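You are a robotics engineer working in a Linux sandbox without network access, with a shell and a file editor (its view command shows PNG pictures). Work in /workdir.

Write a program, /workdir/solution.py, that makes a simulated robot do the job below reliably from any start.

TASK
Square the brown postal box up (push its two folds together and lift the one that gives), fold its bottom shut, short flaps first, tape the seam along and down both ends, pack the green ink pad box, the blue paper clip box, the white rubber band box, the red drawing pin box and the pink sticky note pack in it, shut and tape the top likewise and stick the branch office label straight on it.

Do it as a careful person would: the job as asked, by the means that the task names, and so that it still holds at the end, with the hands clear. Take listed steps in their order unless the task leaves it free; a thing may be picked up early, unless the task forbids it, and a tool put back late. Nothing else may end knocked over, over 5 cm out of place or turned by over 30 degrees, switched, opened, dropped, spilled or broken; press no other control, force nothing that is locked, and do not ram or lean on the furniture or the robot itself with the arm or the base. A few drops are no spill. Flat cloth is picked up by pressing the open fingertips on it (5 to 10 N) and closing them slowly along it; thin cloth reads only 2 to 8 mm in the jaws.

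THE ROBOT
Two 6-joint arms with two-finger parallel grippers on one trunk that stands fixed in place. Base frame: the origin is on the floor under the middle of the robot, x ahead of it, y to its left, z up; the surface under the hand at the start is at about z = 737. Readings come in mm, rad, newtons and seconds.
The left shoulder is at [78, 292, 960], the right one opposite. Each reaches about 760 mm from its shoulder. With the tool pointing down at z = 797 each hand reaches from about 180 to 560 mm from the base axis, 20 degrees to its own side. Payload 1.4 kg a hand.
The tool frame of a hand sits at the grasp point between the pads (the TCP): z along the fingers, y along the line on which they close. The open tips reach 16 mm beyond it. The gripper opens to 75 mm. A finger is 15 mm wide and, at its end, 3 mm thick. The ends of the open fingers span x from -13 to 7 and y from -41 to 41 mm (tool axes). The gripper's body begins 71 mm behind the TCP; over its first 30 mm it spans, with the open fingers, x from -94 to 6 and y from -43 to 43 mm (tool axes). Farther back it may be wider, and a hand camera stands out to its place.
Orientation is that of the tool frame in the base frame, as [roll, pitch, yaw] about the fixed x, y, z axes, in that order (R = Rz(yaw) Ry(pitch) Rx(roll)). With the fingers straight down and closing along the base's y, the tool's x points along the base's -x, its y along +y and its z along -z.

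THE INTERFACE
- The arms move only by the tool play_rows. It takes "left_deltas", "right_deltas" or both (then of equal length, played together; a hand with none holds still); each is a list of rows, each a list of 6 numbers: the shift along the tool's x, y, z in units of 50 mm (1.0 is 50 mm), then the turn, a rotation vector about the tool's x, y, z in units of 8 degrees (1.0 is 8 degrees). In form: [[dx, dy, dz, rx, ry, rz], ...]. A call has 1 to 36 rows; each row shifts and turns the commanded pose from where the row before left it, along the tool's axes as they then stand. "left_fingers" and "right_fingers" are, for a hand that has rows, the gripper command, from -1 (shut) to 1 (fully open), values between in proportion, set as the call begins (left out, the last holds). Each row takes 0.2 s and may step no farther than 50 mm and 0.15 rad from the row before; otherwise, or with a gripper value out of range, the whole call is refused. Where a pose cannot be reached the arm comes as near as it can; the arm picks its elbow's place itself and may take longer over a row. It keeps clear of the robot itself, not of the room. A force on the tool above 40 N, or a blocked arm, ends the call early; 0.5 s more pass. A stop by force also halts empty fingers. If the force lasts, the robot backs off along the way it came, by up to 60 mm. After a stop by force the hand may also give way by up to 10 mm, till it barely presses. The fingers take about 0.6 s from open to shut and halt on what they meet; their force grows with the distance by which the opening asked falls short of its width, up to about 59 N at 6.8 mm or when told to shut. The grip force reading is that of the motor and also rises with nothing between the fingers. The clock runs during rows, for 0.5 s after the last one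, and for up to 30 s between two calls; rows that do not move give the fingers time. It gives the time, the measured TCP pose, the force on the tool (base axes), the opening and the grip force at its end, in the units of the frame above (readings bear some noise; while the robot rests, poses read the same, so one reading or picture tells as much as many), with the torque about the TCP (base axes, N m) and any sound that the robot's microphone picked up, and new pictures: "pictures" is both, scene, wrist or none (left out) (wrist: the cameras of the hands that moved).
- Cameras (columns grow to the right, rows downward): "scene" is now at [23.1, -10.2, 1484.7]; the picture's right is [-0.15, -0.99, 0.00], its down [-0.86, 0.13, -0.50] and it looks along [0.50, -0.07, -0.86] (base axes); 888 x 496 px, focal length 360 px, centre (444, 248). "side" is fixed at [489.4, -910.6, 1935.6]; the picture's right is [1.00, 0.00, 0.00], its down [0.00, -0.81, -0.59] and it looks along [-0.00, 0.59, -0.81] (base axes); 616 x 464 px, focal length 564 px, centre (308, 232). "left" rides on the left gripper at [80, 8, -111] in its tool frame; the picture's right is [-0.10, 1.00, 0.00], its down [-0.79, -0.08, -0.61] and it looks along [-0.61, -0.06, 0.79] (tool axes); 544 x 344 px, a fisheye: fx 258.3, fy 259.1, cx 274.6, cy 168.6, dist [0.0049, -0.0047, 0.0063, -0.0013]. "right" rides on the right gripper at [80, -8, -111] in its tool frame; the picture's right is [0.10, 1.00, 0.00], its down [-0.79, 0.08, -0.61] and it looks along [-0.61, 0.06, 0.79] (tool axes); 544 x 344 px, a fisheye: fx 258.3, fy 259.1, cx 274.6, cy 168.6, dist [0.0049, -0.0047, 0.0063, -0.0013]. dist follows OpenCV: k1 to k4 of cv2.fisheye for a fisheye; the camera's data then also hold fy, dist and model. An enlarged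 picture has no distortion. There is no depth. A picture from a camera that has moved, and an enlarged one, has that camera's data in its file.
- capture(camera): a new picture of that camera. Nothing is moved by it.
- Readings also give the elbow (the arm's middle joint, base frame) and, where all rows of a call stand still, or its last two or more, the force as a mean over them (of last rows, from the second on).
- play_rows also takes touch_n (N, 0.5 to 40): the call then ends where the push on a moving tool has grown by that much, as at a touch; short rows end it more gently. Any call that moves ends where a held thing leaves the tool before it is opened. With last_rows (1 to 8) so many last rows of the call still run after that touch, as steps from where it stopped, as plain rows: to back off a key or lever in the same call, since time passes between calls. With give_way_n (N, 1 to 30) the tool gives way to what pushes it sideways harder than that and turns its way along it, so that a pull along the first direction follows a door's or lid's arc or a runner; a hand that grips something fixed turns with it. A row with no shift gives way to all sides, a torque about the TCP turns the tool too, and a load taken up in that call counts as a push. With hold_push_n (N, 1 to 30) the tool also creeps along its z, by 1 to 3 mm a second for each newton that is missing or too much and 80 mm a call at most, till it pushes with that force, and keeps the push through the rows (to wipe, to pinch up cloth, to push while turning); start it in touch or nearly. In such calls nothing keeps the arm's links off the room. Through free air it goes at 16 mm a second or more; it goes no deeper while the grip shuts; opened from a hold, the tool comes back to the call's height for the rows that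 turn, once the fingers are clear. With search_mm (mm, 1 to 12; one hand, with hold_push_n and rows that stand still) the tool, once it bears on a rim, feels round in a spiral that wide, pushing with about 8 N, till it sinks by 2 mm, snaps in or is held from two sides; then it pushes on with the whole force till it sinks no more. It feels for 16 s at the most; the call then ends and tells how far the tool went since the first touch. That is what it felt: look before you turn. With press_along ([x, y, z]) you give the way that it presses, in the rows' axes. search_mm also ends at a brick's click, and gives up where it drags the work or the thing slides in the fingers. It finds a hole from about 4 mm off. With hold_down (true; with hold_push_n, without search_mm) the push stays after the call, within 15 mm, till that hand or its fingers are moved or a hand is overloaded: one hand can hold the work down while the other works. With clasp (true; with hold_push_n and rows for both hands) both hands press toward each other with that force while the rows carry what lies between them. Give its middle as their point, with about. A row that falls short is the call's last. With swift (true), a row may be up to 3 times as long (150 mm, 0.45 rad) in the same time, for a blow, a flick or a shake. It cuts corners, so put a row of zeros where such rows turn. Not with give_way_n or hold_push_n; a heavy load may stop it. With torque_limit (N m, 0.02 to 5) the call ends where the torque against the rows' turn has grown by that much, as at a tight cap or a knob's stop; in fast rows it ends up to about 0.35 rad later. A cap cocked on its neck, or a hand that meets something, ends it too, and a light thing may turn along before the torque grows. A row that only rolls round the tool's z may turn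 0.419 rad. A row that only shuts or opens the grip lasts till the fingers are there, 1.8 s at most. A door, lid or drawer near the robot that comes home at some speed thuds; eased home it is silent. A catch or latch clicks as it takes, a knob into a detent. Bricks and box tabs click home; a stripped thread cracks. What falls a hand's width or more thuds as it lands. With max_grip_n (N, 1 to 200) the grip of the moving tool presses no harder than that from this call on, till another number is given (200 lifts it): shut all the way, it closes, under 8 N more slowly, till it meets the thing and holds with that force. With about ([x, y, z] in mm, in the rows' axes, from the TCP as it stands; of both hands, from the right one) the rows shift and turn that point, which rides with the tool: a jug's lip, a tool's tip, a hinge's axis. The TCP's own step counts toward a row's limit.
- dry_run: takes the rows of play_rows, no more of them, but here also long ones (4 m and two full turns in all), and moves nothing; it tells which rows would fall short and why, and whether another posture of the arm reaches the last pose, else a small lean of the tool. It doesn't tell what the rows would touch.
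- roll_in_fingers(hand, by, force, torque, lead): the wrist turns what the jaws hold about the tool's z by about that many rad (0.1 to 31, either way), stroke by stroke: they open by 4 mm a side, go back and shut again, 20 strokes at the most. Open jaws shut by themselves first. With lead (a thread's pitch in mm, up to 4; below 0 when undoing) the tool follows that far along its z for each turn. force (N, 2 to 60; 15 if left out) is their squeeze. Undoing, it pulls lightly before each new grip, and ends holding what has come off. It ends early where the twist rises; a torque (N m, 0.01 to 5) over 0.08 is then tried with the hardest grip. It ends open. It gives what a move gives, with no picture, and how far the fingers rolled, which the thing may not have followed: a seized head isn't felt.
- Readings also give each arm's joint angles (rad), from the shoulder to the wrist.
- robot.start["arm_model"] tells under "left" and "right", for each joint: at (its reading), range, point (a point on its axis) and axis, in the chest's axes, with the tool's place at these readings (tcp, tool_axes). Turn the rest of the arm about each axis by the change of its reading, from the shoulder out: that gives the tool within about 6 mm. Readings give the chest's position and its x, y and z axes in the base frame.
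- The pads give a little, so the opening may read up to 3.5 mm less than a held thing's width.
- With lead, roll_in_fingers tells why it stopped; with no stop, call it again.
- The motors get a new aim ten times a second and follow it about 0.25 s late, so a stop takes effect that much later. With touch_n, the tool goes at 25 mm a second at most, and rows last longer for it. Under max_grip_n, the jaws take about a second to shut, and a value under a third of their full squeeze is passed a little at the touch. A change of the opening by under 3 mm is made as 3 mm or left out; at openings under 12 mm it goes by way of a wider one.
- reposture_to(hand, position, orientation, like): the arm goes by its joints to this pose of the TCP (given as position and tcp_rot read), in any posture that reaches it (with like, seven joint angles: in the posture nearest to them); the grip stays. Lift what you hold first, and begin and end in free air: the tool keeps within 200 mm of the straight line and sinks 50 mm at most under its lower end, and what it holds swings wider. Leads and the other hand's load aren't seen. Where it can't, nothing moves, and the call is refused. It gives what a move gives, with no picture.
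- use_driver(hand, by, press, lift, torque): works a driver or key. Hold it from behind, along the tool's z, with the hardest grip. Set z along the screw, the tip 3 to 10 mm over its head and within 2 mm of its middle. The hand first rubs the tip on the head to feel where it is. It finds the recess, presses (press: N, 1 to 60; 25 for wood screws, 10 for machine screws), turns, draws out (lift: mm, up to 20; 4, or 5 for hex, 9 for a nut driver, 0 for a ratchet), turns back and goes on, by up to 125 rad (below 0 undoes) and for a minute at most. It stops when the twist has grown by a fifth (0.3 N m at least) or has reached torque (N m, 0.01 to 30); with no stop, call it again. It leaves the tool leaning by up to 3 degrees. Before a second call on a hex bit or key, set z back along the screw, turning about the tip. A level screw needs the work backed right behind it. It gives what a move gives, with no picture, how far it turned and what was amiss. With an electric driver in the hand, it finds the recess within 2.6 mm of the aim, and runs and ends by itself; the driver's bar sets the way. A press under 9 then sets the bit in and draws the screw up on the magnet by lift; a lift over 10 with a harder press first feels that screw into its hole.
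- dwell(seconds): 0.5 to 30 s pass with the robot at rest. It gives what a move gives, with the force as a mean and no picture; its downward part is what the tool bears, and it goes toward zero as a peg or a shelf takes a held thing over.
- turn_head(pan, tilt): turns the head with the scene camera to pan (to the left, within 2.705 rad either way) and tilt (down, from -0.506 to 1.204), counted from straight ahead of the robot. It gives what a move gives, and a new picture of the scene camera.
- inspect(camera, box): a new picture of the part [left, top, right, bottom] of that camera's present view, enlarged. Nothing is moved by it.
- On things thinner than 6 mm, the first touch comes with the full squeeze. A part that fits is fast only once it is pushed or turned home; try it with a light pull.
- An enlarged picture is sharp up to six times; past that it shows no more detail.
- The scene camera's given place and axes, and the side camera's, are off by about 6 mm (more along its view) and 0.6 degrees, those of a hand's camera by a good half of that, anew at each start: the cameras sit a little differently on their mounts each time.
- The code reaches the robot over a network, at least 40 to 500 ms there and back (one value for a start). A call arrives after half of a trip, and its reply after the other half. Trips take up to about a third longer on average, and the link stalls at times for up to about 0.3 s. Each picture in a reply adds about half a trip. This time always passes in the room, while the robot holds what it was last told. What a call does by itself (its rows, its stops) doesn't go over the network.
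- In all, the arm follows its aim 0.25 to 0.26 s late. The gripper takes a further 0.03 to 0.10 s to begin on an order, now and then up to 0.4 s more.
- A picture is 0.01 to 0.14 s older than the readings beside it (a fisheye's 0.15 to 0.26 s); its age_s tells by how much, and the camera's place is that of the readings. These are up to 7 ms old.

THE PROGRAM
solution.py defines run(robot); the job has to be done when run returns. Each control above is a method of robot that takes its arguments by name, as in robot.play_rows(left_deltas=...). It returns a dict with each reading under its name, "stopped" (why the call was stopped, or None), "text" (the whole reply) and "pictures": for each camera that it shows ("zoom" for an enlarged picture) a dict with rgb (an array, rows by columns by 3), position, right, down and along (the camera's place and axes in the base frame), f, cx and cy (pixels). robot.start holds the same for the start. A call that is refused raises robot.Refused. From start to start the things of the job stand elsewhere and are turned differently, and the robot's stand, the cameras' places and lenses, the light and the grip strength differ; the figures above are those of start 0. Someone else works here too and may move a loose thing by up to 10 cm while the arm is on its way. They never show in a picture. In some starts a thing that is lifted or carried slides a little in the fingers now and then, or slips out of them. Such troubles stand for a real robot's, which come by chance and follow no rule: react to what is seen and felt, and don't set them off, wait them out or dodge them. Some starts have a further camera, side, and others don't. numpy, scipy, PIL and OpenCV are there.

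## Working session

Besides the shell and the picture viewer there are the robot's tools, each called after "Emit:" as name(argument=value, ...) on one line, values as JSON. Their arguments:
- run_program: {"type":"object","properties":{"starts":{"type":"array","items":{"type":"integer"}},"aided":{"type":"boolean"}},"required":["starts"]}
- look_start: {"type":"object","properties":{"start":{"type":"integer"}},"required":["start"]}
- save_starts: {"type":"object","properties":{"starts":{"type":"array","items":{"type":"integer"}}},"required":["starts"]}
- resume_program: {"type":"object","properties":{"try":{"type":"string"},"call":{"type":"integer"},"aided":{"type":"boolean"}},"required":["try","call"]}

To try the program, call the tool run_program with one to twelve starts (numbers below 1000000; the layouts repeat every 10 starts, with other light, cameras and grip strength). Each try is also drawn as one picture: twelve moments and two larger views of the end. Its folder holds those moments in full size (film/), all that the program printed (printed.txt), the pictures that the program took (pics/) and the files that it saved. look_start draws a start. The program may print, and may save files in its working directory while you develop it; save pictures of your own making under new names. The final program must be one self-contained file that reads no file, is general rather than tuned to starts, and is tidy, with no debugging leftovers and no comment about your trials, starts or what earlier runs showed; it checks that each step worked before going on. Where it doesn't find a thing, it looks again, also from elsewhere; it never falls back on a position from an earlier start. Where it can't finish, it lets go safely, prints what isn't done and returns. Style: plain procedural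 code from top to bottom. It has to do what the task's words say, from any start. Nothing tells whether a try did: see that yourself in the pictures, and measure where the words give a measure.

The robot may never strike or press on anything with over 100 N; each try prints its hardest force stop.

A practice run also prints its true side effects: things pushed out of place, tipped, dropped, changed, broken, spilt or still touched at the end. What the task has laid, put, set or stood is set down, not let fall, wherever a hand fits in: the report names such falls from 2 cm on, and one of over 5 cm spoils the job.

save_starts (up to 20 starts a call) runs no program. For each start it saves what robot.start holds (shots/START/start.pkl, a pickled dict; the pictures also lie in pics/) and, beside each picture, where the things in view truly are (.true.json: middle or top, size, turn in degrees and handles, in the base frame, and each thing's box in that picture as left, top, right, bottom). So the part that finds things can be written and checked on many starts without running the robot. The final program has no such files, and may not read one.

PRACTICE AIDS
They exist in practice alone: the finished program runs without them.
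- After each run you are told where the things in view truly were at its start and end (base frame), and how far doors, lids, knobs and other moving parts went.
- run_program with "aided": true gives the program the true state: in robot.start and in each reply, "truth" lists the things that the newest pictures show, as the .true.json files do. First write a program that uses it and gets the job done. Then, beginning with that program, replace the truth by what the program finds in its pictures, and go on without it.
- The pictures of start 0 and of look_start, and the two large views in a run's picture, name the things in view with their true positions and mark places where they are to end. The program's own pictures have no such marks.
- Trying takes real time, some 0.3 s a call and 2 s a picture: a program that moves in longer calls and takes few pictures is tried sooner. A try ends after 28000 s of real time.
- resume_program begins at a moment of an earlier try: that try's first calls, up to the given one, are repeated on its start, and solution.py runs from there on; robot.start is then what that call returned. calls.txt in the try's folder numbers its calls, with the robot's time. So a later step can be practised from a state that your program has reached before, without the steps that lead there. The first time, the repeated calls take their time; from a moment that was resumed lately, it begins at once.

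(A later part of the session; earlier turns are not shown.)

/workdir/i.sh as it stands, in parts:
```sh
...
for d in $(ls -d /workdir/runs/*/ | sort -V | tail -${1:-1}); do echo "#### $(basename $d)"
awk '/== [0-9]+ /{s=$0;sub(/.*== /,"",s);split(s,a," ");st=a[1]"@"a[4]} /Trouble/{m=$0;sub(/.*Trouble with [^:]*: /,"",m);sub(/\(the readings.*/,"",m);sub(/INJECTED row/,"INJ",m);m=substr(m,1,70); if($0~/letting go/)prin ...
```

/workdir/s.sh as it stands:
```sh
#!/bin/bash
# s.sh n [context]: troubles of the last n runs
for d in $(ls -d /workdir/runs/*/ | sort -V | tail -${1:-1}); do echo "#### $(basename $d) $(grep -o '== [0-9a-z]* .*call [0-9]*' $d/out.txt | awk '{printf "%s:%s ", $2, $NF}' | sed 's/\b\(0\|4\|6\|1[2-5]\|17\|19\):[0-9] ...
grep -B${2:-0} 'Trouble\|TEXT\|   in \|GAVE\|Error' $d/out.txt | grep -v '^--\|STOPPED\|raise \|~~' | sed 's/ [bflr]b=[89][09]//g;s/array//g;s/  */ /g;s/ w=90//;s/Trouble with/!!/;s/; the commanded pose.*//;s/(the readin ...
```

Emit:
run_program(starts=[176,177,178,179,180,181,183,184], aided=true)

```text
start 176: the program ran to its end; ended at 1369 s after 506 calls; force stops 0; side effects: none; picture: runs/130_start176/film.png
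truly, at the start (base frame, mm): brown postal box middle [453.0, 29.0, 741.0], turned -87.0 degrees; green ink pad box middle [482.0, 236.0, 758.0], turned 87.0 degrees; brown postal box inside top [413.0, 27.0, 817.0], turned -87.0 degrees; blue paper clip box middle [592.0, 231.0, 760.0], turned 87.0 degrees; white rubber band box middle [418.0, 329.0, 762.0], turned 87.0 degrees; red drawing pin box middle [600.0, 321.0, 761.0], turned 87.0 degrees; pink sticky note pack middle [512.0, 325.0, 763.0], turned 87.0 degrees; branch office label middle [492.0, -503.0, 814.0], turned -90.0 degrees; brown postal box back bottom flap middle [377.0, -125.0, 750.0], turned to 0.0 degrees (shut 90.0, open 0.0); brown postal box front bottom flap middle [369.0, 25.0, 741.0], turned to 0.0 degrees (shut 90.0, open 0.0); brown postal box back wall middle [461.0, -120.0, 750.0], turned to 178.0 degrees (shut 90.0, open 0.0); brown postal box left bottom flap middle [371.0, 60.0, 747.0], turned to 0.0 degrees (shut 90.0, open 0.0); brown postal box left wall middle [451.0, 64.0, 747.0], turned to 2.0 degrees (shut 90.0, open 0.0); goods board middle [506.0, 280.0, 743.0], turned 87.0 degrees; brown postal box back top flap middle [545.0, -116.0, 750.0], turned to 0.0 degrees (shut 90.0, open 0.0); brown postal box front top flap middle [537.0, 34.0, 741.0], turned to 0.0 degrees (shut 90.0, open 0.0)
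truly, at the end (base frame, mm): brown postal box middle [516.0, 26.0, 786.0], turned -40.0 degrees; green ink pad box middle [442.0, -55.0, 755.0], turned 50.0 degrees; brown postal box inside top [467.0, -33.0, 747.0], turned -40.0 degrees; blue paper clip box middle [524.0, -54.0, 787.0], turned 52.0 degrees; white rubber band box middle [483.0, -7.0, 759.0], turned 49.0 degrees; red drawing pin box middle [534.0, -50.0, 760.0], turned 47.0 degrees; pink sticky note pack middle [499.0, -106.0, 762.0], turned 50.0 degrees; branch office label middle [490.0, -10.0, 834.0], turned 50.0 degrees; brown postal box back top flap middle [443.0, -63.0, 832.0], turned to 90.1 degrees (shut 90.0, open 0.0); brown postal box left top flap middle [411.0, 14.0, 828.0], turned to 89.8 degrees (shut 90.0, open 0.0); brown postal box front top flap middle [492.0, -3.0, 832.0], turned to 89.8 degrees (shut 90.0, open 0.0); brown postal box right top flap middle [524.0, -80.0, 828.0], turned to 89.8 degrees (shut 90.0, open 0.0); brown postal box back wall middle [419.0, -93.0, 786.0], turned to 90.4 degrees (shut 90.0, open 0.0); brown postal box left wall middle [381.0, 38.0, 786.0], turned to 89.6 degrees (shut 90.0, open 0.0); brown postal box right wall middle [553.0, -105.0, 786.0], turned to 89.6 degrees (shut 90.0, open 0.0); brown postal box back bottom flap middle [443.0, -63.0, 741.0], turned to 90.0 degrees (shut 90.0, open 0.0)
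truly, parts that move: brown postal box back bottom flap turns from 90 (shut) to 0 (open) degrees: 0 at the start, -13.4 to 90.3 on the way, 90 at the end; brown postal box front bottom flap turns from 90 (shut) to 0 (open) degrees: 0 at the start, -1.4 to 90.3 on the way, 90 at the end; brown postal box back wall turns from 90 (shut) to 0 (open) degrees: 178 at the start, 45 to 178 on the way, 90.4 at the end; brown postal box left bottom flap turns from 90 (shut) to 0 (open) degrees: 0 at the start, 0 to 109.6 on the way, 89.7 at the end; brown postal box left wall turns from 90 (shut) to 0 (open) degrees: 2 at the start, 2 to 135 on the way, 89.6 at the end; brown postal box back top flap turns from 90 (shut) to 0 (open) degrees: 0 at the start, -1.8 to 90.3 on the way, 90.1 at the end; brown postal box front top flap turns from 90 (shut) to 0 (open) degrees: 0 at the start, -13.4 to 89.8 on the way, 89.8 at the end; brown postal box left top flap turns from 90 (shut) to 0 (open) degrees: 0 at the start, 0 to 109.9 on the way, 89.8 at the end

start 177: the program ran to its end; ended at 2237 s after 744 calls; force stops 2, the hardest at 40 N; side effects: none; picture: runs/130_start177/film.png
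truly, at the start (base frame, mm): brown postal box middle [460.0, 14.0, 739.0], turned -105.0 degrees; green ink pad box middle [502.0, 313.0, 756.0], turned -99.0 degrees; brown postal box inside top [422.0, 24.0, 815.0], turned -105.0 degrees; blue paper clip box middle [393.0, 330.0, 758.0], turned -99.0 degrees; white rubber band box middle [555.0, 213.0, 760.0], turned -99.0 degrees; red drawing pin box middle [375.0, 241.0, 759.0], turned -99.0 degrees; pink sticky note pack middle [462.0, 228.0, 761.0], turned -99.0 degrees; branch office label middle [344.0, -509.0, 812.0], turned -75.0 degrees; brown postal box back bottom flap middle [339.0, -108.0, 748.0], turned to 0.0 degrees (shut 90.0, open 0.0); brown postal box front bottom flap middle [379.0, 36.0, 739.0], turned to 0.0 degrees (shut 90.0, open 0.0); brown postal box left bottom flap middle [392.0, 69.0, 745.0], turned to 0.0 degrees (shut 90.0, open 0.0); brown postal box back wall middle [420.0, -131.0, 748.0], turned to 178.0 degrees (shut 90.0, open 0.0); brown postal box right wall middle [411.0, -165.0, 741.0], turned to 2.0 degrees (shut 90.0, open 0.0); brown postal box left wall middle [469.0, 48.0, 745.0], turned to 2.0 degrees (shut 90.0, open 0.0); goods board middle [473.0, 271.0, 741.0], turned -99.0 degrees; brown postal box back top flap middle [501.0, -153.0, 748.0], turned to 0.0 degrees (shut 90.0, open 0.0)
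truly, at the end (base frame, mm): brown postal box middle [517.0, -53.0, 784.0], turned -84.0 degrees; green ink pad box middle [474.0, -115.0, 785.0], turned -174.0 degrees; brown postal box inside top [441.0, -61.0, 745.0], turned -84.0 degrees; blue paper clip box middle [403.0, -66.0, 755.0], turned 180.0 degrees; white rubber band box middle [477.0, -126.0, 759.0], turned -175.0 degrees; red drawing pin box middle [477.0, -50.0, 756.0], turned -174.0 degrees; pink sticky note pack middle [414.0, -131.0, 760.0], turned -175.0 degrees; branch office label middle [471.0, -58.0, 832.0], turned 5.0 degrees; brown postal box left top flap middle [432.0, 13.0, 826.0], turned to 89.8 degrees (shut 90.0, open 0.0); brown postal box back top flap middle [402.0, -64.0, 830.0], turned to 90.1 degrees (shut 90.0, open 0.0); brown postal box right top flap middle [449.0, -134.0, 826.0], turned to 89.8 degrees (shut 90.0, open 0.0); brown postal box front top flap middle [479.0, -57.0, 830.0], turned to 90.1 degrees (shut 90.0, open 0.0); brown postal box left wall middle [428.0, 51.0, 784.0], turned to 90.6 degrees (shut 90.0, open 0.0); brown postal box back wall middle [364.0, -68.0, 784.0], turned to 89.4 degrees (shut 90.0, open 0.0); brown postal box right wall middle [453.0, -172.0, 784.0], turned to 90.6 degrees (shut 90.0, open 0.0); brown postal box left bottom flap middle [432.0, 13.0, 742.0], turned to 89.7 degrees (shut 90.0, open 0.0)
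truly, parts that move: brown postal box back bottom flap turns from 90 (shut) to 0 (open) degrees: 0 at the start, -15.2 to 90.1 on the way, 90 at the end; brown postal box front bottom flap turns from 90 (shut) to 0 (open) degrees: 0 at the start, -10.2 to 90.3 on the way, 90 at the end; brown postal box left bottom flap turns from 90 (shut) to 0 (open) degrees: 0 at the start, 0 to 108.1 on the way, 89.7 at the end; brown postal box back wall turns from 90 (shut) to 0 (open) degrees: 178 at the start, 45 to 178 on the way, 89.4 at the end; brown postal box right wall turns from 90 (shut) to 0 (open) degrees: 2 at the start, 2 to 135 on the way, 90.6 at the end; brown postal box left wall turns from 90 (shut) to 0 (open) degrees: 2 at the start, 2 to 135 on the way, 90.6 at the end; brown postal box back top flap turns from 90 (shut) to 0 (open) degrees: 0 at the start, -2 to 90.3 on the way, 90.1 at the end; brown postal box left top flap turns from 90 (shut) to 0 (open) degrees: 0 at the start, 0 to 109.5 on the way, 89.8 at the end

start 178: the program ran to its end; ended at 1781 s after 681 calls; force stops 0; side effects: none; picture: runs/130_start178/film.png
truly, at the start (base frame, mm): green ink pad box middle [530.0, 268.0, 755.0], turned -100.0 degrees; brown postal box inside top [448.0, -5.0, 814.0], turned -111.0 degrees; blue paper clip box middle [422.0, 288.0, 757.0], turned -100.0 degrees; white rubber band box middle [580.0, 167.0, 759.0], turned -100.0 degrees; red drawing pin box middle [401.0, 200.0, 758.0], turned -100.0 degrees; pink sticky note pack middle [488.0, 184.0, 760.0], turned -100.0 degrees; branch office label middle [320.0, -496.0, 811.0], turned -99.0 degrees; brown postal box back bottom flap middle [353.0, -130.0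, 747.0], turned to 0.0 degrees (shut 90.0, open 0.0); brown postal box back wall middle [432.0, -159.0, 747.0], turned to 178.0 degrees (shut 90.0, open 0.0); goods board middle [500.0, 228.0, 740.0], turned -100.0 degrees; brown postal box left bottom flap middle [423.0, 42.0, 744.0], turned to 0.0 degrees (shut 90.0, open 0.0); brown postal box front bottom flap middle [407.0, 11.0, 738.0], turned to 0.0 degrees (shut 90.0, open 0.0); brown postal box back top flap middle [510.0, -189.0, 747.0], turned to 0.0 degrees (shut 90.0, open 0.0); brown postal box left wall middle [498.0, 14.0, 744.0], turned to 2.0 degrees (shut 90.0, open 0.0); red tape gun middle [381.0, -359.0, 765.0], turned -10.0 degrees; brown postal box front top flap middle [563.0, -49.0, 738.0], turned to 0.0 degrees (shut 90.0, open 0.0)
truly, at the end (base frame, mm): brown postal box middle [508.0, -26.0, 783.0], turned -44.0 degrees; green ink pad box middle [507.0, -103.0, 784.0], turned -133.0 degrees; brown postal box inside top [454.0, -81.0, 744.0], turned -44.0 degrees; blue paper clip box middle [431.0, -104.0, 754.0], turned -133.0 degrees; white rubber band box middle [518.0, -101.0, 758.0], turned -135.0 degrees; red drawing pin box middle [467.0, -52.0, 755.0], turned -134.0 degrees; pink sticky note pack middle [475.0, -149.0, 759.0], turned -133.0 degrees; branch office label middle [478.0, -57.0, 831.0], turned 44.0 degrees; brown postal box back top flap middle [426.0, -108.0, 829.0], turned to 90.2 degrees (shut 90.0, open 0.0); brown postal box left top flap middle [401.0, -29.0, 825.0], turned to 89.9 degrees (shut 90.0, open 0.0); brown postal box front top flap middle [481.0, -53.0, 829.0], turned to 90.2 degrees (shut 90.0, open 0.0); brown postal box right top flap middle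 [507.0, -131.0, 825.0], turned to 89.9 degrees (shut 90.0, open 0.0); brown postal box left wall middle [374.0, -3.0, 783.0], turned to 90.4 degrees (shut 90.0, open 0.0); brown postal box back wall middle [400.0, -135.0, 783.0], turned to 89.6 degrees (shut 90.0, open 0.0); brown postal box right wall middle [534.0, -158.0, 783.0], turned to 90.4 degrees (shut 90.0, open 0.0); brown postal box left bottom flap middle [401.0, -29.0, 741.0], turned to 89.7 degrees (shut 90.0, open 0.0)
truly, parts that move: brown postal box back bottom flap turns from 90 (shut) to 0 (open) degrees: 0 at the start, -13.9 to 90.3 on the way, 90 at the end; brown postal box back wall turns from 90 (shut) to 0 (open) degrees: 178 at the start, 81.7 to 178 on the way, 89.6 at the end; brown postal box left bottom flap turns from 90 (shut) to 0 (open) degrees: 0 at the start, 0 to 110.9 on the way, 89.7 at the end; brown postal box front bottom flap turns from 90 (shut) to 0 (open) degrees: 0 at the start, -0.6 to 90.3 on the way, 90 at the end; brown postal box back top flap turns from 90 (shut) to 0 (open) degrees: 0 at the start, -2.4 to 90.3 on the way, 90.2 at the end; brown postal box left wall turns from 90 (shut) to 0 (open) degrees: 2 at the start, 2 to 135 on the way, 90.4 at the end; brown postal box front top flap turns from 90 (shut) to 0 (open) degrees: 0 at the start, -7.3 to 90.3 on the way, 90.2 at the end; brown postal box left top flap turns from 90 (shut) to 0 (open) degrees: 0 at the start, 0 to 110 on the way, 89.9 at the end

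start 179: the program ran to its end; ended at 1364 s after 518 calls; force stops 0; side effects: none; picture: runs/130_start179/film.png
truly, at the start (base frame, mm): brown postal box middle [486.0, -43.0, 740.0], turned -94.0 degrees; green ink pad box middle [562.0, 263.0, 757.0], turned -100.0 degrees; brown postal box inside top [446.0, -40.0, 816.0], turned -94.0 degrees; blue paper clip box middle [453.0, 282.0, 759.0], turned -100.0 degrees; white rubber band box middle [614.0, 163.0, 761.0], turned -100.0 degrees; red drawing pin box middle [434.0, 194.0, 760.0], turned -100.0 degrees; pink sticky note pack middle [521.0, 179.0, 762.0], turned -100.0 degrees; branch office label middle [451.0, -566.0, 813.0], turned -80.0 degrees; brown postal box back bottom flap middle [393.0, -187.0, 749.0], turned to 0.0 degrees (shut 90.0, open 0.0); brown postal box front bottom flap middle [402.0, -37.0, 740.0], turned to 0.0 degrees (shut 90.0, open 0.0); brown postal box left bottom flap middle [408.0, -3.0, 746.0], turned to 0.0 degrees (shut 90.0, open 0.0); brown postal box back wall middle [476.0, -192.0, 749.0], turned to 178.0 degrees (shut 90.0, open 0.0); goods board middle [533.0, 223.0, 742.0], turned -100.0 degrees; brown postal box left wall middle [488.0, -8.0, 746.0], turned to 2.0 degrees (shut 90.0, open 0.0); brown postal box back top flap middle [560.0, -198.0, 749.0], turned to 0.0 degrees (shut 90.0, open 0.0); brown postal box front top flap middle [570.0, -48.0, 740.0], turned to 0.0 degrees (shut 90.0, open 0.0)
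truly, at the end (base frame, mm): brown postal box middle [564.0, 15.0, 785.0], turned -56.0 degrees; green ink pad box middle [551.0, -58.0, 786.0], turned -146.0 degrees; brown postal box inside top [500.0, -27.0, 746.0], turned -56.0 degrees; white rubber band box middle [562.0, -63.0, 760.0], turned -148.0 degrees; red drawing pin box middle [521.0, -5.0, 757.0], turned -146.0 degrees; pink sticky note pack middle [508.0, -105.0, 761.0], turned -146.0 degrees; branch office label middle [531.0, -14.0, 833.0], turned 34.0 degrees; brown postal box back top flap middle [469.0, -51.0, 831.0], turned to 90.1 degrees (shut 90.0, open 0.0); brown postal box right top flap middle [541.0, -90.0, 827.0], turned to 89.8 degrees (shut 90.0, open 0.0); brown postal box front top flap middle [532.0, -6.0, 831.0], turned to 90.1 degrees (shut 90.0, open 0.0); brown postal box left top flap middle [460.0, 33.0, 827.0], turned to 89.8 degrees (shut 90.0, open 0.0); brown postal box back wall middle [437.0, -72.0, 785.0], turned to 91.1 degrees (shut 90.0, open 0.0); brown postal box right wall middle [562.0, -122.0, 785.0], turned to 88.9 degrees (shut 90.0, open 0.0); brown postal box left wall middle [439.0, 64.0, 785.0], turned to 88.9 degrees (shut 90.0, open 0.0); brown postal box back bottom flap middle [469.0, -51.0, 740.0], turned to 90.0 degrees (shut 90.0, open 0.0); brown postal box front bottom flap middle [532.0, -6.0, 740.0], turned to 90.0 degrees (shut 90.0, open 0.0)
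truly, parts that move: brown postal box back bottom flap turns from 90 (shut) to 0 (open) degrees: 0 at the start, -12.9 to 90.3 on the way, 90 at the end; brown postal box front bottom flap turns from 90 (shut) to 0 (open) degrees: 0 at the start, -1.4 to 90.3 on the way, 90 at the end; brown postal box left bottom flap turns from 90 (shut) to 0 (open) degrees: 0 at the start, 0 to 109 on the way, 89.7 at the end; brown postal box back wall turns from 90 (shut) to 0 (open) degrees: 178 at the start, 45 to 178 on the way, 91.1 at the end; brown postal box left wall turns from 90 (shut) to 0 (open) degrees: 2 at the start, 2 to 135 on the way, 88.9 at the end; brown postal box back top flap turns from 90 (shut) to 0 (open) degrees: 0 at the start, -1.7 to 90.4 on the way, 90.1 at the end; brown postal box front top flap turns from 90 (shut) to 0 (open) degrees: 0 at the start, -12 to 90.1 on the way, 90.1 at the end; brown postal box right bottom flap turns from 90 (shut) to 0 (open) degrees: -0 at the start, -0 to 115 on the way, 89.7 at the end

start 180: the program ran to its end; ended at 1505 s after 534 calls; force stops 0; side effects: none; picture: runs/130_start180/film.png
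truly, at the start (base frame, mm): green ink pad box middle [494.0, 313.0, 768.0], turned -99.0 degrees; brown postal box inside top [389.0, 20.0, 828.0], turned -99.0 degrees; blue paper clip box middle [385.0, 330.0, 770.0], turned -99.0 degrees; white rubber band box middle [547.0, 213.0, 772.0], turned -99.0 degrees; red drawing pin box middle [367.0, 242.0, 771.0], turned -99.0 degrees; pink sticky note pack middle [454.0, 228.0, 773.0], turned -99.0 degrees; branch office label middle [359.0, -502.0, 824.0], turned -75.0 degrees; brown postal box left bottom flap middle [355.0, 61.0, 758.0], turned to 0.0 degrees (shut 90.0, open 0.0); brown postal box back bottom flap middle [322.0, -121.0, 760.0], turned to 0.0 degrees (shut 90.0, open 0.0); brown postal box front bottom flap middle [345.0, 27.0, 751.0], turned to 0.0 degrees (shut 90.0, open 0.0); brown postal box right bottom flap middle [321.0, -157.0, 754.0], turned to -0.0 degrees (shut 90.0, open 0.0); brown postal box left wall middle [434.0, 49.0, 758.0], turned to 2.0 degrees (shut 90.0, open 0.0); brown postal box back wall middle [405.0, -134.0, 760.0], turned to 178.0 degrees (shut 90.0, open 0.0); goods board middle [465.0, 272.0, 753.0], turned -99.0 degrees; brown postal box left top flap middle [513.0, 36.0, 758.0], turned to 0.0 degrees (shut 90.0, open 0.0); brown postal box back top flap middle [488.0, -147.0, 760.0], turned to 0.0 degrees (shut 90.0, open 0.0)
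truly, at the end (base frame, mm): brown postal box middle [494.0, 2.0, 797.0], turned -45.0 degrees; green ink pad box middle [490.0, -72.0, 797.0], turned -136.0 degrees; brown postal box inside top [439.0, -52.0, 757.0], turned -45.0 degrees; blue paper clip box middle [418.0, -76.0, 768.0], turned -135.0 degrees; white rubber band box middle [503.0, -72.0, 771.0], turned -136.0 degrees; red drawing pin box middle [451.0, -20.0, 769.0], turned -135.0 degrees; pink sticky note pack middle [461.0, -125.0, 772.0], turned -134.0 degrees; branch office label middle [464.0, -32.0, 844.0], turned 43.0 degrees; brown postal box back top flap middle [412.0, -80.0, 842.0], turned to 90.2 degrees (shut 90.0, open 0.0); brown postal box left top flap middle [388.0, 0.0, 839.0], turned to 89.9 degrees (shut 90.0, open 0.0); brown postal box front top flap middle [467.0, -25.0, 842.0], turned to 90.2 degrees (shut 90.0, open 0.0); brown postal box right top flap middle [491.0, -105.0, 839.0], turned to 89.9 degrees (shut 90.0, open 0.0); brown postal box back wall middle [385.0, -107.0, 797.0], turned to 90.4 degrees (shut 90.0, open 0.0); brown postal box left wall middle [361.0, 27.0, 797.0], turned to 89.6 degrees (shut 90.0, open 0.0); brown postal box right wall middle [518.0, -132.0, 797.0], turned to 89.6 degrees (shut 90.0, open 0.0); brown postal box back bottom flap middle [412.0, -80.0, 751.0], turned to 90.0 degrees (shut 90.0, open 0.0)
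truly, parts that move: brown postal box left bottom flap turns from 90 (shut) to 0 (open) degrees: 0 at the start, 0 to 110.1 on the way, 89.7 at the end; brown postal box back bottom flap turns from 90 (shut) to 0 (open) degrees: 0 at the start, -13.2 to 90.3 on the way, 90 at the end; brown postal box front bottom flap turns from 90 (shut) to 0 (open) degrees: 0 at the start, -0.5 to 90.3 on the way, 90 at the end; brown postal box right bottom flap turns from 90 (shut) to 0 (open) degrees: -0 at the start, -0 to 110.2 on the way, 89.7 at the end; brown postal box left wall turns from 90 (shut) to 0 (open) degrees: 2 at the start, 2 to 135 on the way, 89.6 at the end; brown postal box back wall turns from 90 (shut) to 0 (open) degrees: 178 at the start, 45 to 178 on the way, 90.4 at the end; brown postal box left top flap turns from 90 (shut) to 0 (open) degrees: 0 at the start, 0 to 109.2 on the way, 89.9 at the end; brown postal box back top flap turns from 90 (shut) to 0 (open) degrees: 0 at the start, -1.1 to 90.3 on the way, 90.2 at the end

start 181: the program ran to its end; ended at 1624 s after 529 calls; force stops 0; side effects: none; picture: runs/130_start181/film.png
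truly, at the start (base frame, mm): brown postal box middle [536.0, 186.0, 734.0], turned -65.0 degrees; green ink pad box middle [455.0, 477.0, 751.0], turned -86.0 degrees; brown postal box inside top [500.0, 170.0, 811.0], turned -65.0 degrees; blue paper clip box middle [345.0, 469.0, 753.0], turned -86.0 degrees; white rubber band box middle [529.0, 392.0, 755.0], turned -86.0 degrees; red drawing pin box middle [348.0, 379.0, 754.0], turned -86.0 degrees; pink sticky note pack middle [435.0, 385.0, 756.0], turned -86.0 degrees; branch office label middle [605.0, -331.0, 807.0], turned -74.0 degrees; goods board middle [436.0, 430.0, 736.0], turned -86.0 degrees; brown postal box front bottom flap middle [460.0, 151.0, 734.0], turned to 0.0 degrees (shut 90.0, open 0.0); brown postal box left bottom flap middle [448.0, 185.0, 740.0], turned to 0.0 degrees (shut 90.0, open 0.0); brown postal box back bottom flap middle [523.0, 15.0, 743.0], turned to 0.0 degrees (shut 90.0, open 0.0); brown postal box right bottom flap middle [541.0, -15.0, 737.0], turned to -0.0 degrees (shut 90.0, open 0.0); brown postal box left wall middle [521.0, 218.0, 740.0], turned to 2.0 degrees (shut 90.0, open 0.0); brown postal box back wall middle [599.0, 50.0, 743.0], turned to 178.0 degrees (shut 90.0, open 0.0); brown postal box right wall middle [614.0, 18.0, 737.0], turned to 2.0 degrees (shut 90.0, open 0.0)
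truly, at the end (base frame, mm): brown postal box middle [528.0, 115.0, 780.0], turned -25.0 degrees; green ink pad box middle [547.0, 47.0, 780.0], turned -117.0 degrees; brown postal box inside top [495.0, 46.0, 740.0], turned -25.0 degrees; blue paper clip box middle [480.0, 16.0, 750.0], turned -115.0 degrees; white rubber band box middle [566.0, 48.0, 754.0], turned -117.0 degrees; red drawing pin box middle [500.0, 79.0, 752.0], turned -116.0 degrees; pink sticky note pack middle [542.0, -15.0, 755.0], turned -116.0 degrees; branch office label middle [511.0, 74.0, 827.0], turned 62.0 degrees; brown postal box back top flap middle [478.0, 11.0, 825.0], turned to 90.2 degrees (shut 90.0, open 0.0); brown postal box left top flap middle [428.0, 78.0, 821.0], turned to 89.9 degrees (shut 90.0, open 0.0); brown postal box front top flap middle [511.0, 81.0, 825.0], turned to 90.2 degrees (shut 90.0, open 0.0); brown postal box right top flap middle [561.0, 14.0, 821.0], turned to 89.9 degrees (shut 90.0, open 0.0); brown postal box back wall middle [462.0, -24.0, 780.0], turned to 90.1 degrees (shut 90.0, open 0.0); brown postal box left wall middle [394.0, 94.0, 780.0], turned to 89.9 degrees (shut 90.0, open 0.0); brown postal box left bottom flap middle [428.0, 78.0, 738.0], turned to 89.7 degrees (shut 90.0, open 0.0); brown postal box back bottom flap middle [478.0, 11.0, 734.0], turned to 90.0 degrees (shut 90.0, open 0.0)
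truly, parts that move: brown postal box front bottom flap turns from 90 (shut) to 0 (open) degrees: 0 at the start, -1.2 to 90.3 on the way, 90 at the end; brown postal box left bottom flap turns from 90 (shut) to 0 (open) degrees: 0 at the start, 0 to 115.9 on the way, 89.7 at the end; brown postal box back bottom flap turns from 90 (shut) to 0 (open) degrees: 0 at the start, -14 to 90.3 on the way, 90 at the end; brown postal box right bottom flap turns from 90 (shut) to 0 (open) degrees: -0 at the start, -0 to 109.3 on the way, 89.7 at the end; brown postal box left wall turns from 90 (shut) to 0 (open) degrees: 2 at the start, 2 to 135 on the way, 89.9 at the end; brown postal box back wall turns from 90 (shut) to 0 (open) degrees: 178 at the start, 45 to 178 on the way, 90.1 at the end; brown postal box right wall turns from 90 (shut) to 0 (open) degrees: 2 at the start, 2 to 135 on the way, 89.9 at the end; brown postal box left top flap turns from 90 (shut) to 0 (open) degrees: 0 at the start, 0 to 109.3 on the way, 89.9 at the end

start 183: the program ran to its end; ended at 1373 s after 520 calls; force stops 0; side effects: none; picture: runs/130_start183/film.png
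truly, at the start (base frame, mm): green ink pad box middle [517.0, 435.0, 763.0], turned -92.0 degrees; brown postal box inside top [455.0, 153.0, 823.0], turned -102.0 degrees; blue paper clip box middle [407.0, 438.0, 765.0], turned -92.0 degrees; white rubber band box middle [582.0, 343.0, 767.0], turned -92.0 degrees; red drawing pin box middle [400.0, 348.0, 766.0], turned -92.0 degrees; pink sticky note pack middle [488.0, 345.0, 768.0], turned -92.0 degrees; branch office label middle [406.0, -366.0, 819.0], turned -100.0 degrees; brown postal box back bottom flap middle [381.0, 16.0, 755.0], turned to 0.0 degrees (shut 90.0, open 0.0); brown postal box right bottom flap middle [377.0, -19.0, 749.0], turned to -0.0 degrees (shut 90.0, open 0.0); brown postal box back wall middle [463.0, -2.0, 755.0], turned to 178.0 degrees (shut 90.0, open 0.0); brown postal box right wall middle [455.0, -36.0, 749.0], turned to 2.0 degrees (shut 90.0, open 0.0); brown postal box front bottom flap middle [412.0, 163.0, 746.0], turned to 0.0 degrees (shut 90.0, open 0.0); brown postal box left bottom flap middle [423.0, 196.0, 752.0], turned to 0.0 degrees (shut 90.0, open 0.0); brown postal box back top flap middle [545.0, -19.0, 755.0], turned to 0.0 degrees (shut 90.0, open 0.0); brown postal box left wall middle [501.0, 179.0, 752.0], turned to 2.0 degrees (shut 90.0, open 0.0); red tape gun middle [464.0, -211.0, 773.0], turned -3.0 degrees
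truly, at the end (base frame, mm): brown postal box middle [502.0, 143.0, 792.0], turned -20.0 degrees; green ink pad box middle [537.0, 77.0, 792.0], turned -111.0 degrees; brown postal box inside top [476.0, 71.0, 752.0], turned -20.0 degrees; blue paper clip box middle [462.0, 39.0, 763.0], turned -109.0 degrees; white rubber band box middle [543.0, 83.0, 766.0], turned -110.0 degrees; red drawing pin box middle [469.0, 107.0, 764.0], turned -110.0 degrees; pink sticky note pack middle [525.0, 15.0, 767.0], turned -109.0 degrees; branch office label middle [491.0, 106.0, 839.0], turned -111.0 degrees; brown postal box back top flap middle [463.0, 35.0, 837.0], turned to 90.2 degrees (shut 90.0, open 0.0); brown postal box left top flap middle [407.0, 96.0, 833.0], turned to 89.9 degrees (shut 90.0, open 0.0); brown postal box front top flap middle [489.0, 107.0, 837.0], turned to 90.2 degrees (shut 90.0, open 0.0); brown postal box back wall middle [450.0, -1.0, 792.0], turned to 90.1 degrees (shut 90.0, open 0.0); brown postal box left wall middle [371.0, 109.0, 792.0], turned to 89.9 degrees (shut 90.0, open 0.0); brown postal box right top flap middle [545.0, 45.0, 833.0], turned to 89.9 degrees (shut 90.0, open 0.0); brown postal box left bottom flap middle [407.0, 96.0, 750.0], turned to 89.7 degrees (shut 90.0, open 0.0); brown postal box back bottom flap middle [463.0, 35.0, 746.0], turned to 90.0 degrees (shut 90.0, open 0.0)
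truly, parts that move: brown postal box back bottom flap turns from 90 (shut) to 0 (open) degrees: 0 at the start, -6.8 to 90.3 on the way, 90 at the end; brown postal box right bottom flap turns from 90 (shut) to 0 (open) degrees: -0 at the start, -0 to 109.4 on the way, 89.7 at the end; brown postal box back wall turns from 90 (shut) to 0 (open) degrees: 178 at the start, 45 to 178 on the way, 90.1 at the end; brown postal box right wall turns from 90 (shut) to 0 (open) degrees: 2 at the start, 2 to 135 on the way, 89.9 at the end; brown postal box front bottom flap turns from 90 (shut) to 0 (open) degrees: 0 at the start, -0.8 to 90.3 on the way, 90 at the end; brown postal box left bottom flap turns from 90 (shut) to 0 (open) degrees: 0 at the start, 0 to 110 on the way, 89.7 at the end; brown postal box back top flap turns from 90 (shut) to 0 (open) degrees: 0 at the start, -1.4 to 90.3 on the way, 90.2 at the end; brown postal box left wall turns from 90 (shut) to 0 (open) degrees: 2 at the start, 2 to 135 on the way, 89.9 at the end

start 184: the program ran to its end; ended at 1581 s after 600 calls; force stops 0; side effects: none; picture: runs/130_start184/film.png
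truly, at the start (base frame, mm): green ink pad box middle [468.0, 528.0, 764.0], turned -76.0 degrees; brown postal box inside top [504.0, 235.0, 823.0], turned -80.0 degrees; blue paper clip box middle [361.0, 502.0, 766.0], turned -76.0 degrees; white rubber band box middle [555.0, 457.0, 768.0], turned -76.0 degrees; red drawing pin box middle [378.0, 414.0, 767.0], turned -76.0 degrees; pink sticky note pack middle [463.0, 435.0, 769.0], turned -76.0 degrees; branch office label middle [691.0, -254.0, 820.0], turned -83.0 degrees; brown postal box back bottom flap middle [485.0, 80.0, 756.0], turned to 0.0 degrees (shut 90.0, open 0.0); brown postal box right bottom flap middle [495.0, 46.0, 749.0], turned to -0.0 degrees (shut 90.0, open 0.0); brown postal box front bottom flap middle [461.0, 228.0, 747.0], turned to 0.0 degrees (shut 90.0, open 0.0); brown postal box left bottom flap middle [459.0, 263.0, 753.0], turned to 0.0 degrees (shut 90.0, open 0.0); brown postal box back wall middle [568.0, 94.0, 756.0], turned to 178.0 degrees (shut 90.0, open 0.0); brown postal box right wall middle [574.0, 59.0, 749.0], turned to 2.0 degrees (shut 90.0, open 0.0); goods board middle [457.0, 480.0, 749.0], turned -76.0 degrees; brown postal box left wall middle [537.0, 277.0, 753.0], turned to 2.0 degrees (shut 90.0, open 0.0); red tape gun middle [603.0, -110.0, 774.0], turned 15.0 degrees
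truly, at the end (base frame, mm): brown postal box middle [553.0, 154.0, 792.0], turned -24.0 degrees; green ink pad box middle [581.0, 82.0, 793.0], turned -113.0 degrees; brown postal box inside top [521.0, 84.0, 753.0], turned -24.0 degrees; blue paper clip box middle [506.0, 55.0, 763.0], turned -114.0 degrees; white rubber band box middle [592.0, 87.0, 767.0], turned -114.0 degrees; pink sticky note pack middle [571.0, 25.0, 768.0], turned -113.0 degrees; branch office label middle [532.0, 112.0, 840.0], turned -115.0 degrees; brown postal box back top flap middle [505.0, 49.0, 838.0], turned to 90.1 degrees (shut 90.0, open 0.0); brown postal box left top flap middle [454.0, 115.0, 834.0], turned to 89.8 degrees (shut 90.0, open 0.0); brown postal box front top flap middle [537.0, 120.0, 838.0], turned to 89.8 degrees (shut 90.0, open 0.0); brown postal box back wall middle [490.0, 14.0, 792.0], turned to 90.3 degrees (shut 90.0, open 0.0); brown postal box right top flap middle [588.0, 54.0, 834.0], turned to 89.8 degrees (shut 90.0, open 0.0); brown postal box left wall middle [419.0, 131.0, 792.0], turned to 89.7 degrees (shut 90.0, open 0.0); brown postal box back bottom flap middle [505.0, 49.0, 747.0], turned to 90.0 degrees (shut 90.0, open 0.0); brown postal box left bottom flap middle [454.0, 115.0, 750.0], turned to 89.7 degrees (shut 90.0, open 0.0); brown postal box right wall middle [623.0, 38.0, 792.0], turned to 89.7 degrees (shut 90.0, open 0.0)
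truly, parts that move: brown postal box back bottom flap turns from 90 (shut) to 0 (open) degrees: 0 at the start, -12.6 to 90.3 on the way, 90 at the end; brown postal box right bottom flap turns from 90 (shut) to 0 (open) degrees: -0 at the start, -0 to 109.2 on the way, 89.7 at the end; brown postal box front bottom flap turns from 90 (shut) to 0 (open) degrees: 0 at the start, -0.7 to 90.3 on the way, 90 at the end; brown postal box left bottom flap turns from 90 (shut) to 0 (open) degrees: 0 at the start, 0 to 109.5 on the way, 89.7 at the end; brown postal box back wall turns from 90 (shut) to 0 (open) degrees: 178 at the start, 45 to 178 on the way, 90.3 at the end; brown postal box right wall turns from 90 (shut) to 0 (open) degrees: 2 at the start, 2 to 135 on the way, 89.7 at the end; brown postal box left wall turns from 90 (shut) to 0 (open) degrees: 2 at the start, 2 to 135 on the way, 89.7 at the end; brown postal box back top flap turns from 90 (shut) to 0 (open) degrees: 0 at the start, -1.4 to 90.3 on the way, 90.1 at the end
```

```bash
cd /workdir && ./s.sh 8
```

```text
#### 130_start176 1:14 2:43 3:54 5:83 7:115 8:126 9:178 10:209 11:219 16:316 18:354 20:386 21:416 22:454 23:470 24:493 end:504  lifts 1
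#### 130_start177 1:14 2:195 3:213 5:260 7:293 8:304 9:357 10:403 11:413 16:513 18:581 20:613 21:633 22:669 23:684 24:731 end:742  lifts 7
!! squaring the box up: stopped in row 14 (left hand): the force on the tool passed its limit at 40 N 
91 in square_up folds_give move play
!! squaring the box up: the box did not come along.
135 in square_up bring_box carry
!! squaring the box up: stopped in row 11 (right hand): the force on the tool passed its limit at 40 N 
191 in square_up fold_past_square move play
!! standing it bottom up: stopped in row 17 (right hand): the arm was blocked (arm near the robot's body)
197 in stand_up carry approach look_from travel play
203 TEXT ["right hand out of reach, approached as far as the arm can: row 23 (row 23: the arm would meet the robot's body; short by 11.0 mm and 0.052 rad)"]
!! creasing the right bottom flap: the short flap did not fold.
228 in crease_short_flap
!! turning the box over: the box still stands bottom up.
379 in overturn
!! creasing the left top flap: the short flap did not fold.
544 in crease_short_flap
!! creasing the left top flap: the short flap did not fold.
563 in crease_short_flap
#### 130_start178 1:14 2:114 3:124 5:152 7:184 8:194 9:323 10:354 11:364 16:501 18:539 20:571 21:591 22:628 23:642 24:668 end:679  lifts 4
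!! squaring the box up: the table is not where it was seen.
45 in square_up feel_table
 leg [ 5. 30. 10.] rr!! taping the bottom: the tape gun's roller has left its way.
228 in tape_seam use_gun lay_strip roll_along
 leg [ 5. 49. 10.] rr!! taping the bottom: the tape gun's roller has left its way.
252 in tape_seam use_gun lay_strip roll_along
 leg [ 3. 58. 11.] rr!! taping the bottom: the tape gun's roller has left its way.
278 in tape_seam use_gun lay_strip roll_along
!! packing thing 2 of 5: stopped in row 5 (left hand): the held thing left the tool
393 in pack_next put_in move play
!! packing thing 2 of 5: the white rubber band box has been moved.
406 in pack_next put_in reach_for
!! packing thing 2 of 5: stopped in row 8 (left hand): the held thing left the tool
421 in pack_next put_in travel play
#### 130_start179 1:14 2:43 3:53 5:81 7:113 8:124 9:178 10:210 11:220 16:310 18:348 20:380 21:400 22:456 23:472 24:504 end:516  lifts 1
!! taping the top: stopped in row 6 (right hand): the held thing left the tool
411 in tape_seam use_gun move play
#### 130_start180 1:14 2:43 3:53 5:81 7:113 8:134 9:187 10:228 11:240 16:335 18:373 20:407 21:427 22:483 23:498 24:521 end:532  lifts 1
236 TEXT ["left hand out of reach, approached as far as the arm can: row 1 (row 1: the arm can't take that pose from this posture; short by 0.0 mm and 0.052 rad)"]
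!! taping the top: stopped in row 7 (right hand): the held thing left the tool
439 in tape_seam use_gun move play
#### 130_start181 1:14 2:46 3:56 5:84 7:116 8:147 9:201 10:242 11:242 16:335 18:373 20:406 21:436 22:472 23:488 24:516 end:527  lifts 1
#### 130_start183 1:14 2:43 3:53 5:81 7:113 8:134 9:186 10:207 11:207 16:304 18:342 20:374 21:394 22:432 23:448 24:506 end:517  lifts 1
!! laying the label on: stopped in row 4 (right hand): the held thing left the tool
461 in lay_label take_label fingers play
!! laying the label on: the label is not in the fingers.
468 in lay_label
490 TEXT ['right hand out of reach, approached as far as the arm can: row 1 (row 1: the arm would meet the other arm; short by 16.0 mm and 0.017 rad)']
!! laying the label on: an arm did not follow its aim.
490 in lay_label move play
492 TEXT ['left hand out of reach, approached as far as the arm can: row 1 (row 1: the arm would meet the other arm; short by 6.0 mm and 0.035 rad)']
494 TEXT ['left hand out of reach, approached as far as the arm can: row 1 (row 1: the arm would meet the other arm; short by 6.0 mm and 0.017 rad)']
#### 130_start184 1:14 2:42 3:52 5:80 7:112 8:142 9:194 10:261 11:271 16:368 18:416 20:448 21:489 22:527 23:562 24:587 end:598  lifts 1
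!! turning the box over: the box did not come along.
226 in overturn bring_box carry
!! putting the tape gun back: stopped in row 15 (right hand): the held thing left the tool
539 in put_gun_home turn_gun move play
!! putting the tape gun back: the tape gun has been moved.
545 in put_gun_home take_gun reach_for
```

```bash
cd /workdir && cat x.sh; awk '/== 1 /,/== 3 /' runs/130_start177/out.txt | grep -v "^   box.*moved \[ *-\?[0-9] \+-\?[0-9] \+-\?[0-9]\]" | sed 's/  */ /g;s/(the readings.*//' | cut -c1-150; awk '/== 8 /,/== 9 /' runs/130_start178/out.txt | grep "leg\|line up\|held\|trouble" | sed 's/ [bflr][bt]=[0-9-]*//g;s/  */ /g' | cut -c1-230
```

```text
#!/bin/bash
# x.sh run from to : log of these steps
awk "/^== $2 /,/== $3 /" /workdir/runs/$1*/out.txt | sed 's/ [bflr]b=[89][09]//g;s/array//g;s/  */ /g;s/ w=90//;s/Trouble with/!!/;s/; the commanded pose.*//;s/\[ /[/g' | grep -v '^ find\|^ stays\|^ gun gap\|STOPPED' | cut -c1-${4:-190}
== 1 square_up call 14 t 56.2
 rise [0.3 0.6]
 offset span 365.0 [ 1.6 -0.3 0.6] [7.4 4.7 3.9] [-3.1 2.3 -0.2]
 height 85.4 span 85.4 [ 3.4 52.1 23.1] [-0.3 -1. -0.1]
 box [447 -26 -7 3 0 0 0 0] moved [-11 -42 8] q 0.24 36 true [ 3.1 -1.6 1.6] yaw+0.0 w=2
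 rise [0.3 0.1]
 offset span 322.0 [ 1.6 -0.2 0.9] [-0.7 25. 9. ] [-17.3 -21.5 4.6]
 box [427 19 -5 3 0 0 0 0] moved [ 1 -10 1] q 0.20 59 true [ 1.8 -2.5 1.5] yaw+0.0 w=2
 rise [-0.1 0.1]
 offset span 322.4 [-0. 0.6 -0.5] [ 0.9 25.4 9.9] [-10.8 -21.4 6.2]
 rise [ 0.1 -0.7]
 offset span 365.0 [-3.1 -0. -2.2] [-5.4 4.4 -3.6] [-3.9 -0.6 -0.4]
91 STOPPED stopped in row 14 (left hand): the force on the tool passed its limit at 40 N 
Trouble with squaring the box up: stopped in row 14 (left hand): the force on the tool passed its limit at 40 N 
91 in square_up folds_give move play
92 trouble [ 8.8 17.2 4.9] yaw+1.6 w=24 | 
 box [425 35 -4 6 0 0 0 0] moved [-3 21 1] q 0.23 96 true [ 3.2 -1.7 2.1] yaw-0.2 w=4
 rise [ 0.2 -0.2]
 offset span 363.1 [-0.9 0.2 -3.4] [-3.3 11.4 -1.4] [2. 4.6 0.1]
 height 83.4 span 146.1 [-2.6 5.7 -2.6] [-0.7 11.6 -2.4]
112 35 [7.2 6.3 2. ] yaw-1.1 w=36 | l[ 4 2 -1]F[ -1 -13 -1] r[-3 6 -3]F[-1 12 -2] 
115 98 [ -2.6 -62.3 20.5] yaw-3.2 TILT8 w=71 | l[-6 4 -5]F[ 0 -2 1] r[-23 -24 -49]F[-1 2 -1] 
117 alone [ -0.7 113.2 2. ] yaw-1.9 w=24 | r[-25 -22 -49]F[ 0 2 -1] 
119 over [ 2.1 118.1 1.8] yaw-3.9 w=9 | r[-48 -56 -80]F[0 0 0] 
 box [424 67 -8 14 0 0 0 0] moved [ 4 110 -4] q 0.15 122 true [4.5 8.4 1.8] yaw+0.2 w=9
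 box [427 82 -8 14 0 0 0 0] moved [ 3 15 0] q 0.07 124 true [4.4 8.4 1.8] yaw+0.2 w=9
 box [427 78 -8 10 0 0 0 0] moved [ 4 11 0] q 0.23 126 true [ 2.2 -2.8 1.8] yaw+0.1 w=9
 box [427 77 -8 6 0 0 0 0] moved [-6 44 0] q 0.22 135 true [ 2.7 -1.8 1.7] yaw+0.1 w=5
Trouble with squaring the box up: the box did not come along.
135 in square_up bring_box carry
136 trouble [ 2.7 -1.7 1.7] yaw+0.2 w=5 | 
 rise [0.2 0.2]
 offset span 362.4 [-2.2 -0.1 -4. ] [-3.9 12.3 0.2] [0.6 4.6 0.3]
 height 80.8 span 89.3 [-14.4 43.6 7.6] [-0.9 -0.1 1.4]
 rise [0.1]
 offset span 363.7 [-0. -0.6 -2.9] [-2.9 -0.5 -6.8] [1.7 4.1 0.6]
 height 105.8 span 147.4 [-4.1 4.4 -4.7] [-0.4 3.4 -0.5]
184 35 [5.1 8.6 1.4] yaw-1.2 w=45 | l[2 4 0]F[ 0 -8 -5] r[-4 4 -5]F[0 3 0] 
187 98 [ 2.5 -67.7 3.8] yaw+2.2 w=96 | l[-7 9 -7]F[ 0 -5 -2] r[2 8 6]F[ -1 1 -14] 
189 alone [ 2.4 12.1 1.5] yaw+2.1 w=95 | r[2 7 6]F[ -1 2 -14] 
190 STOPPED stopped in row 11 (right hand): the force on the tool passed its limit at 40 N 
Trouble with squaring the box up: stopped in row 11 (right hand): the force on the tool passed its limit at 40 N 
191 in square_up fold_past_square move play
192 trouble [ -1.3 -33.9 1.4] yaw+1.1 w=135 | 
 box [379 -86 -6 89 0 0 0 0] moved [ -9 -33 0] q 0.28 196 true [ 1.8 -0.2 1.3] yaw+0.2 w=88
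== 2 stand_up call 195 t 521.7
 ease 1
 ease 1
197 STOPPED stopped in row 17 (right hand): the arm was blocked (arm near the robot's body); the commanded pose is now the measured one
Trouble with standing it bottom up: stopped in row 17 (right hand): the arm was blocked (arm near the robot's body); the commanded pose is now the mea
197 in stand_up carry approach look_from travel play
198 trouble [ 1.7 -0.3 1.4] yaw+0.2 w=88 | 
 ease 1
 ease 1
203 TEXT ["right hand out of reach, approached as far as the arm can: row 23 (row 23: the arm would meet the robot's body; short by 11.0 mm and 0.052 
210 raised [-41. 23.8 44.1] yaw-8.3 w=85 | r[6 2 0]F[-1 0 -2] 
== 3 crease_short_flap call 213 t 607.3
 line up [-2.3 0.1 -1. 0.3] seat [ 4.1 -3.6 -0.4 0.2] q 0.15
227 held [ 1.4 -2.3 -5. ] yaw+0.5 w=90 | l[ -1 8 -11]F[ -1 0 -20] roller -2 -135 20 lean 7 tilt 90 gap 21.8
 leg [ 5. 30. 10.] rrTrouble with taping the bottom: the tape gun's roller has left its way.
229 trouble [ 0.5 -2. -5. ] yaw+0.6 w=90 | l[ -3 7 -11]F[ 1 -1 -19] r[-19 24 10]F[-4 1 -1] roller 10 -51 13 lean -4 tilt 90 gap 21.8
 line up [-3.1 1. 0.2 0.4] seat [ 1.1 -2. -0.4 0.6] q 0.15
251 held [ 2. -2. -5.] yaw+0.5 w=90 | l[-10 22 -13]F[ 2 -3 -25] roller -4 -139 20 lean 7 tilt 90 gap 21.8
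 leg [ 5. 49. 10.] rrTrouble with taping the bottom: the tape gun's roller has left its way.
253 trouble [ 1. -2.4 -5. ] yaw+0.5 w=90 | l[-10 21 -13]F[ 4 -5 -24] r[-33 36 10]F[-4 -1 -1] roller 11 -47 12 lean -4 tilt 90 gap 21.8
 line up [-6.6 -3.5 -0.9 0.1] seat [ 5.2 -3.7 2.5 0.7] q 0.15
277 held [-3.7 -2.2 -5.1] yaw+0.3 w=90 | l[-11 18 -12]F[ 2 -2 -24] roller 4 -141 24 lean 8 tilt 90 gap 21.8
 leg [ 3. 58. 11.] rrTrouble with taping the bottom: the tape gun's roller has left its way.
279 trouble [-4. -2.3 -5.1] yaw+0.3 w=90 | l[-11 18 -12]F[ 4 -5 -24] r[-42 40 11]F[-3 -1 0] roller 7 -45 12 lean -4 tilt 90 gap 21.8
 line up [-5.5 -2.5 -0.9 0.2] seat [ 5.1 -3.9 0.4 1. ] q 0.14
301 held [-2.2 -2.3 -5. ] yaw+0.4 w=90 | l[-10 19 -12]F[ 1 -3 -24] roller -3 -137 19 lean 7 tilt 89 gap 21.8
 leg [ 6. 19. 13.] rr leg [ 2. -0. 3.] r leg [-2. 5. -2.] rrr305 half [-3.3 -2.2 -5.1] yaw+0.5 w=90 | l[-10 19 -12]F[ 2 -3 -24] r[-5 2 -2]F[-1 0 -7] roller -5 25 12 lean 4 tilt 90 gap 21.8
 leg [-1. -2. -1.] rr leg [-3. -6. 3.] r leg [2. 1. 1.] snap312 taped [ 5.8 -3.4 -5. ] yaw+0.6 w=90 | l[-12 0 -2]F[ 0 0 -20] roller -11 193 -30 lean 24 tilt 91 gap 21.8
```

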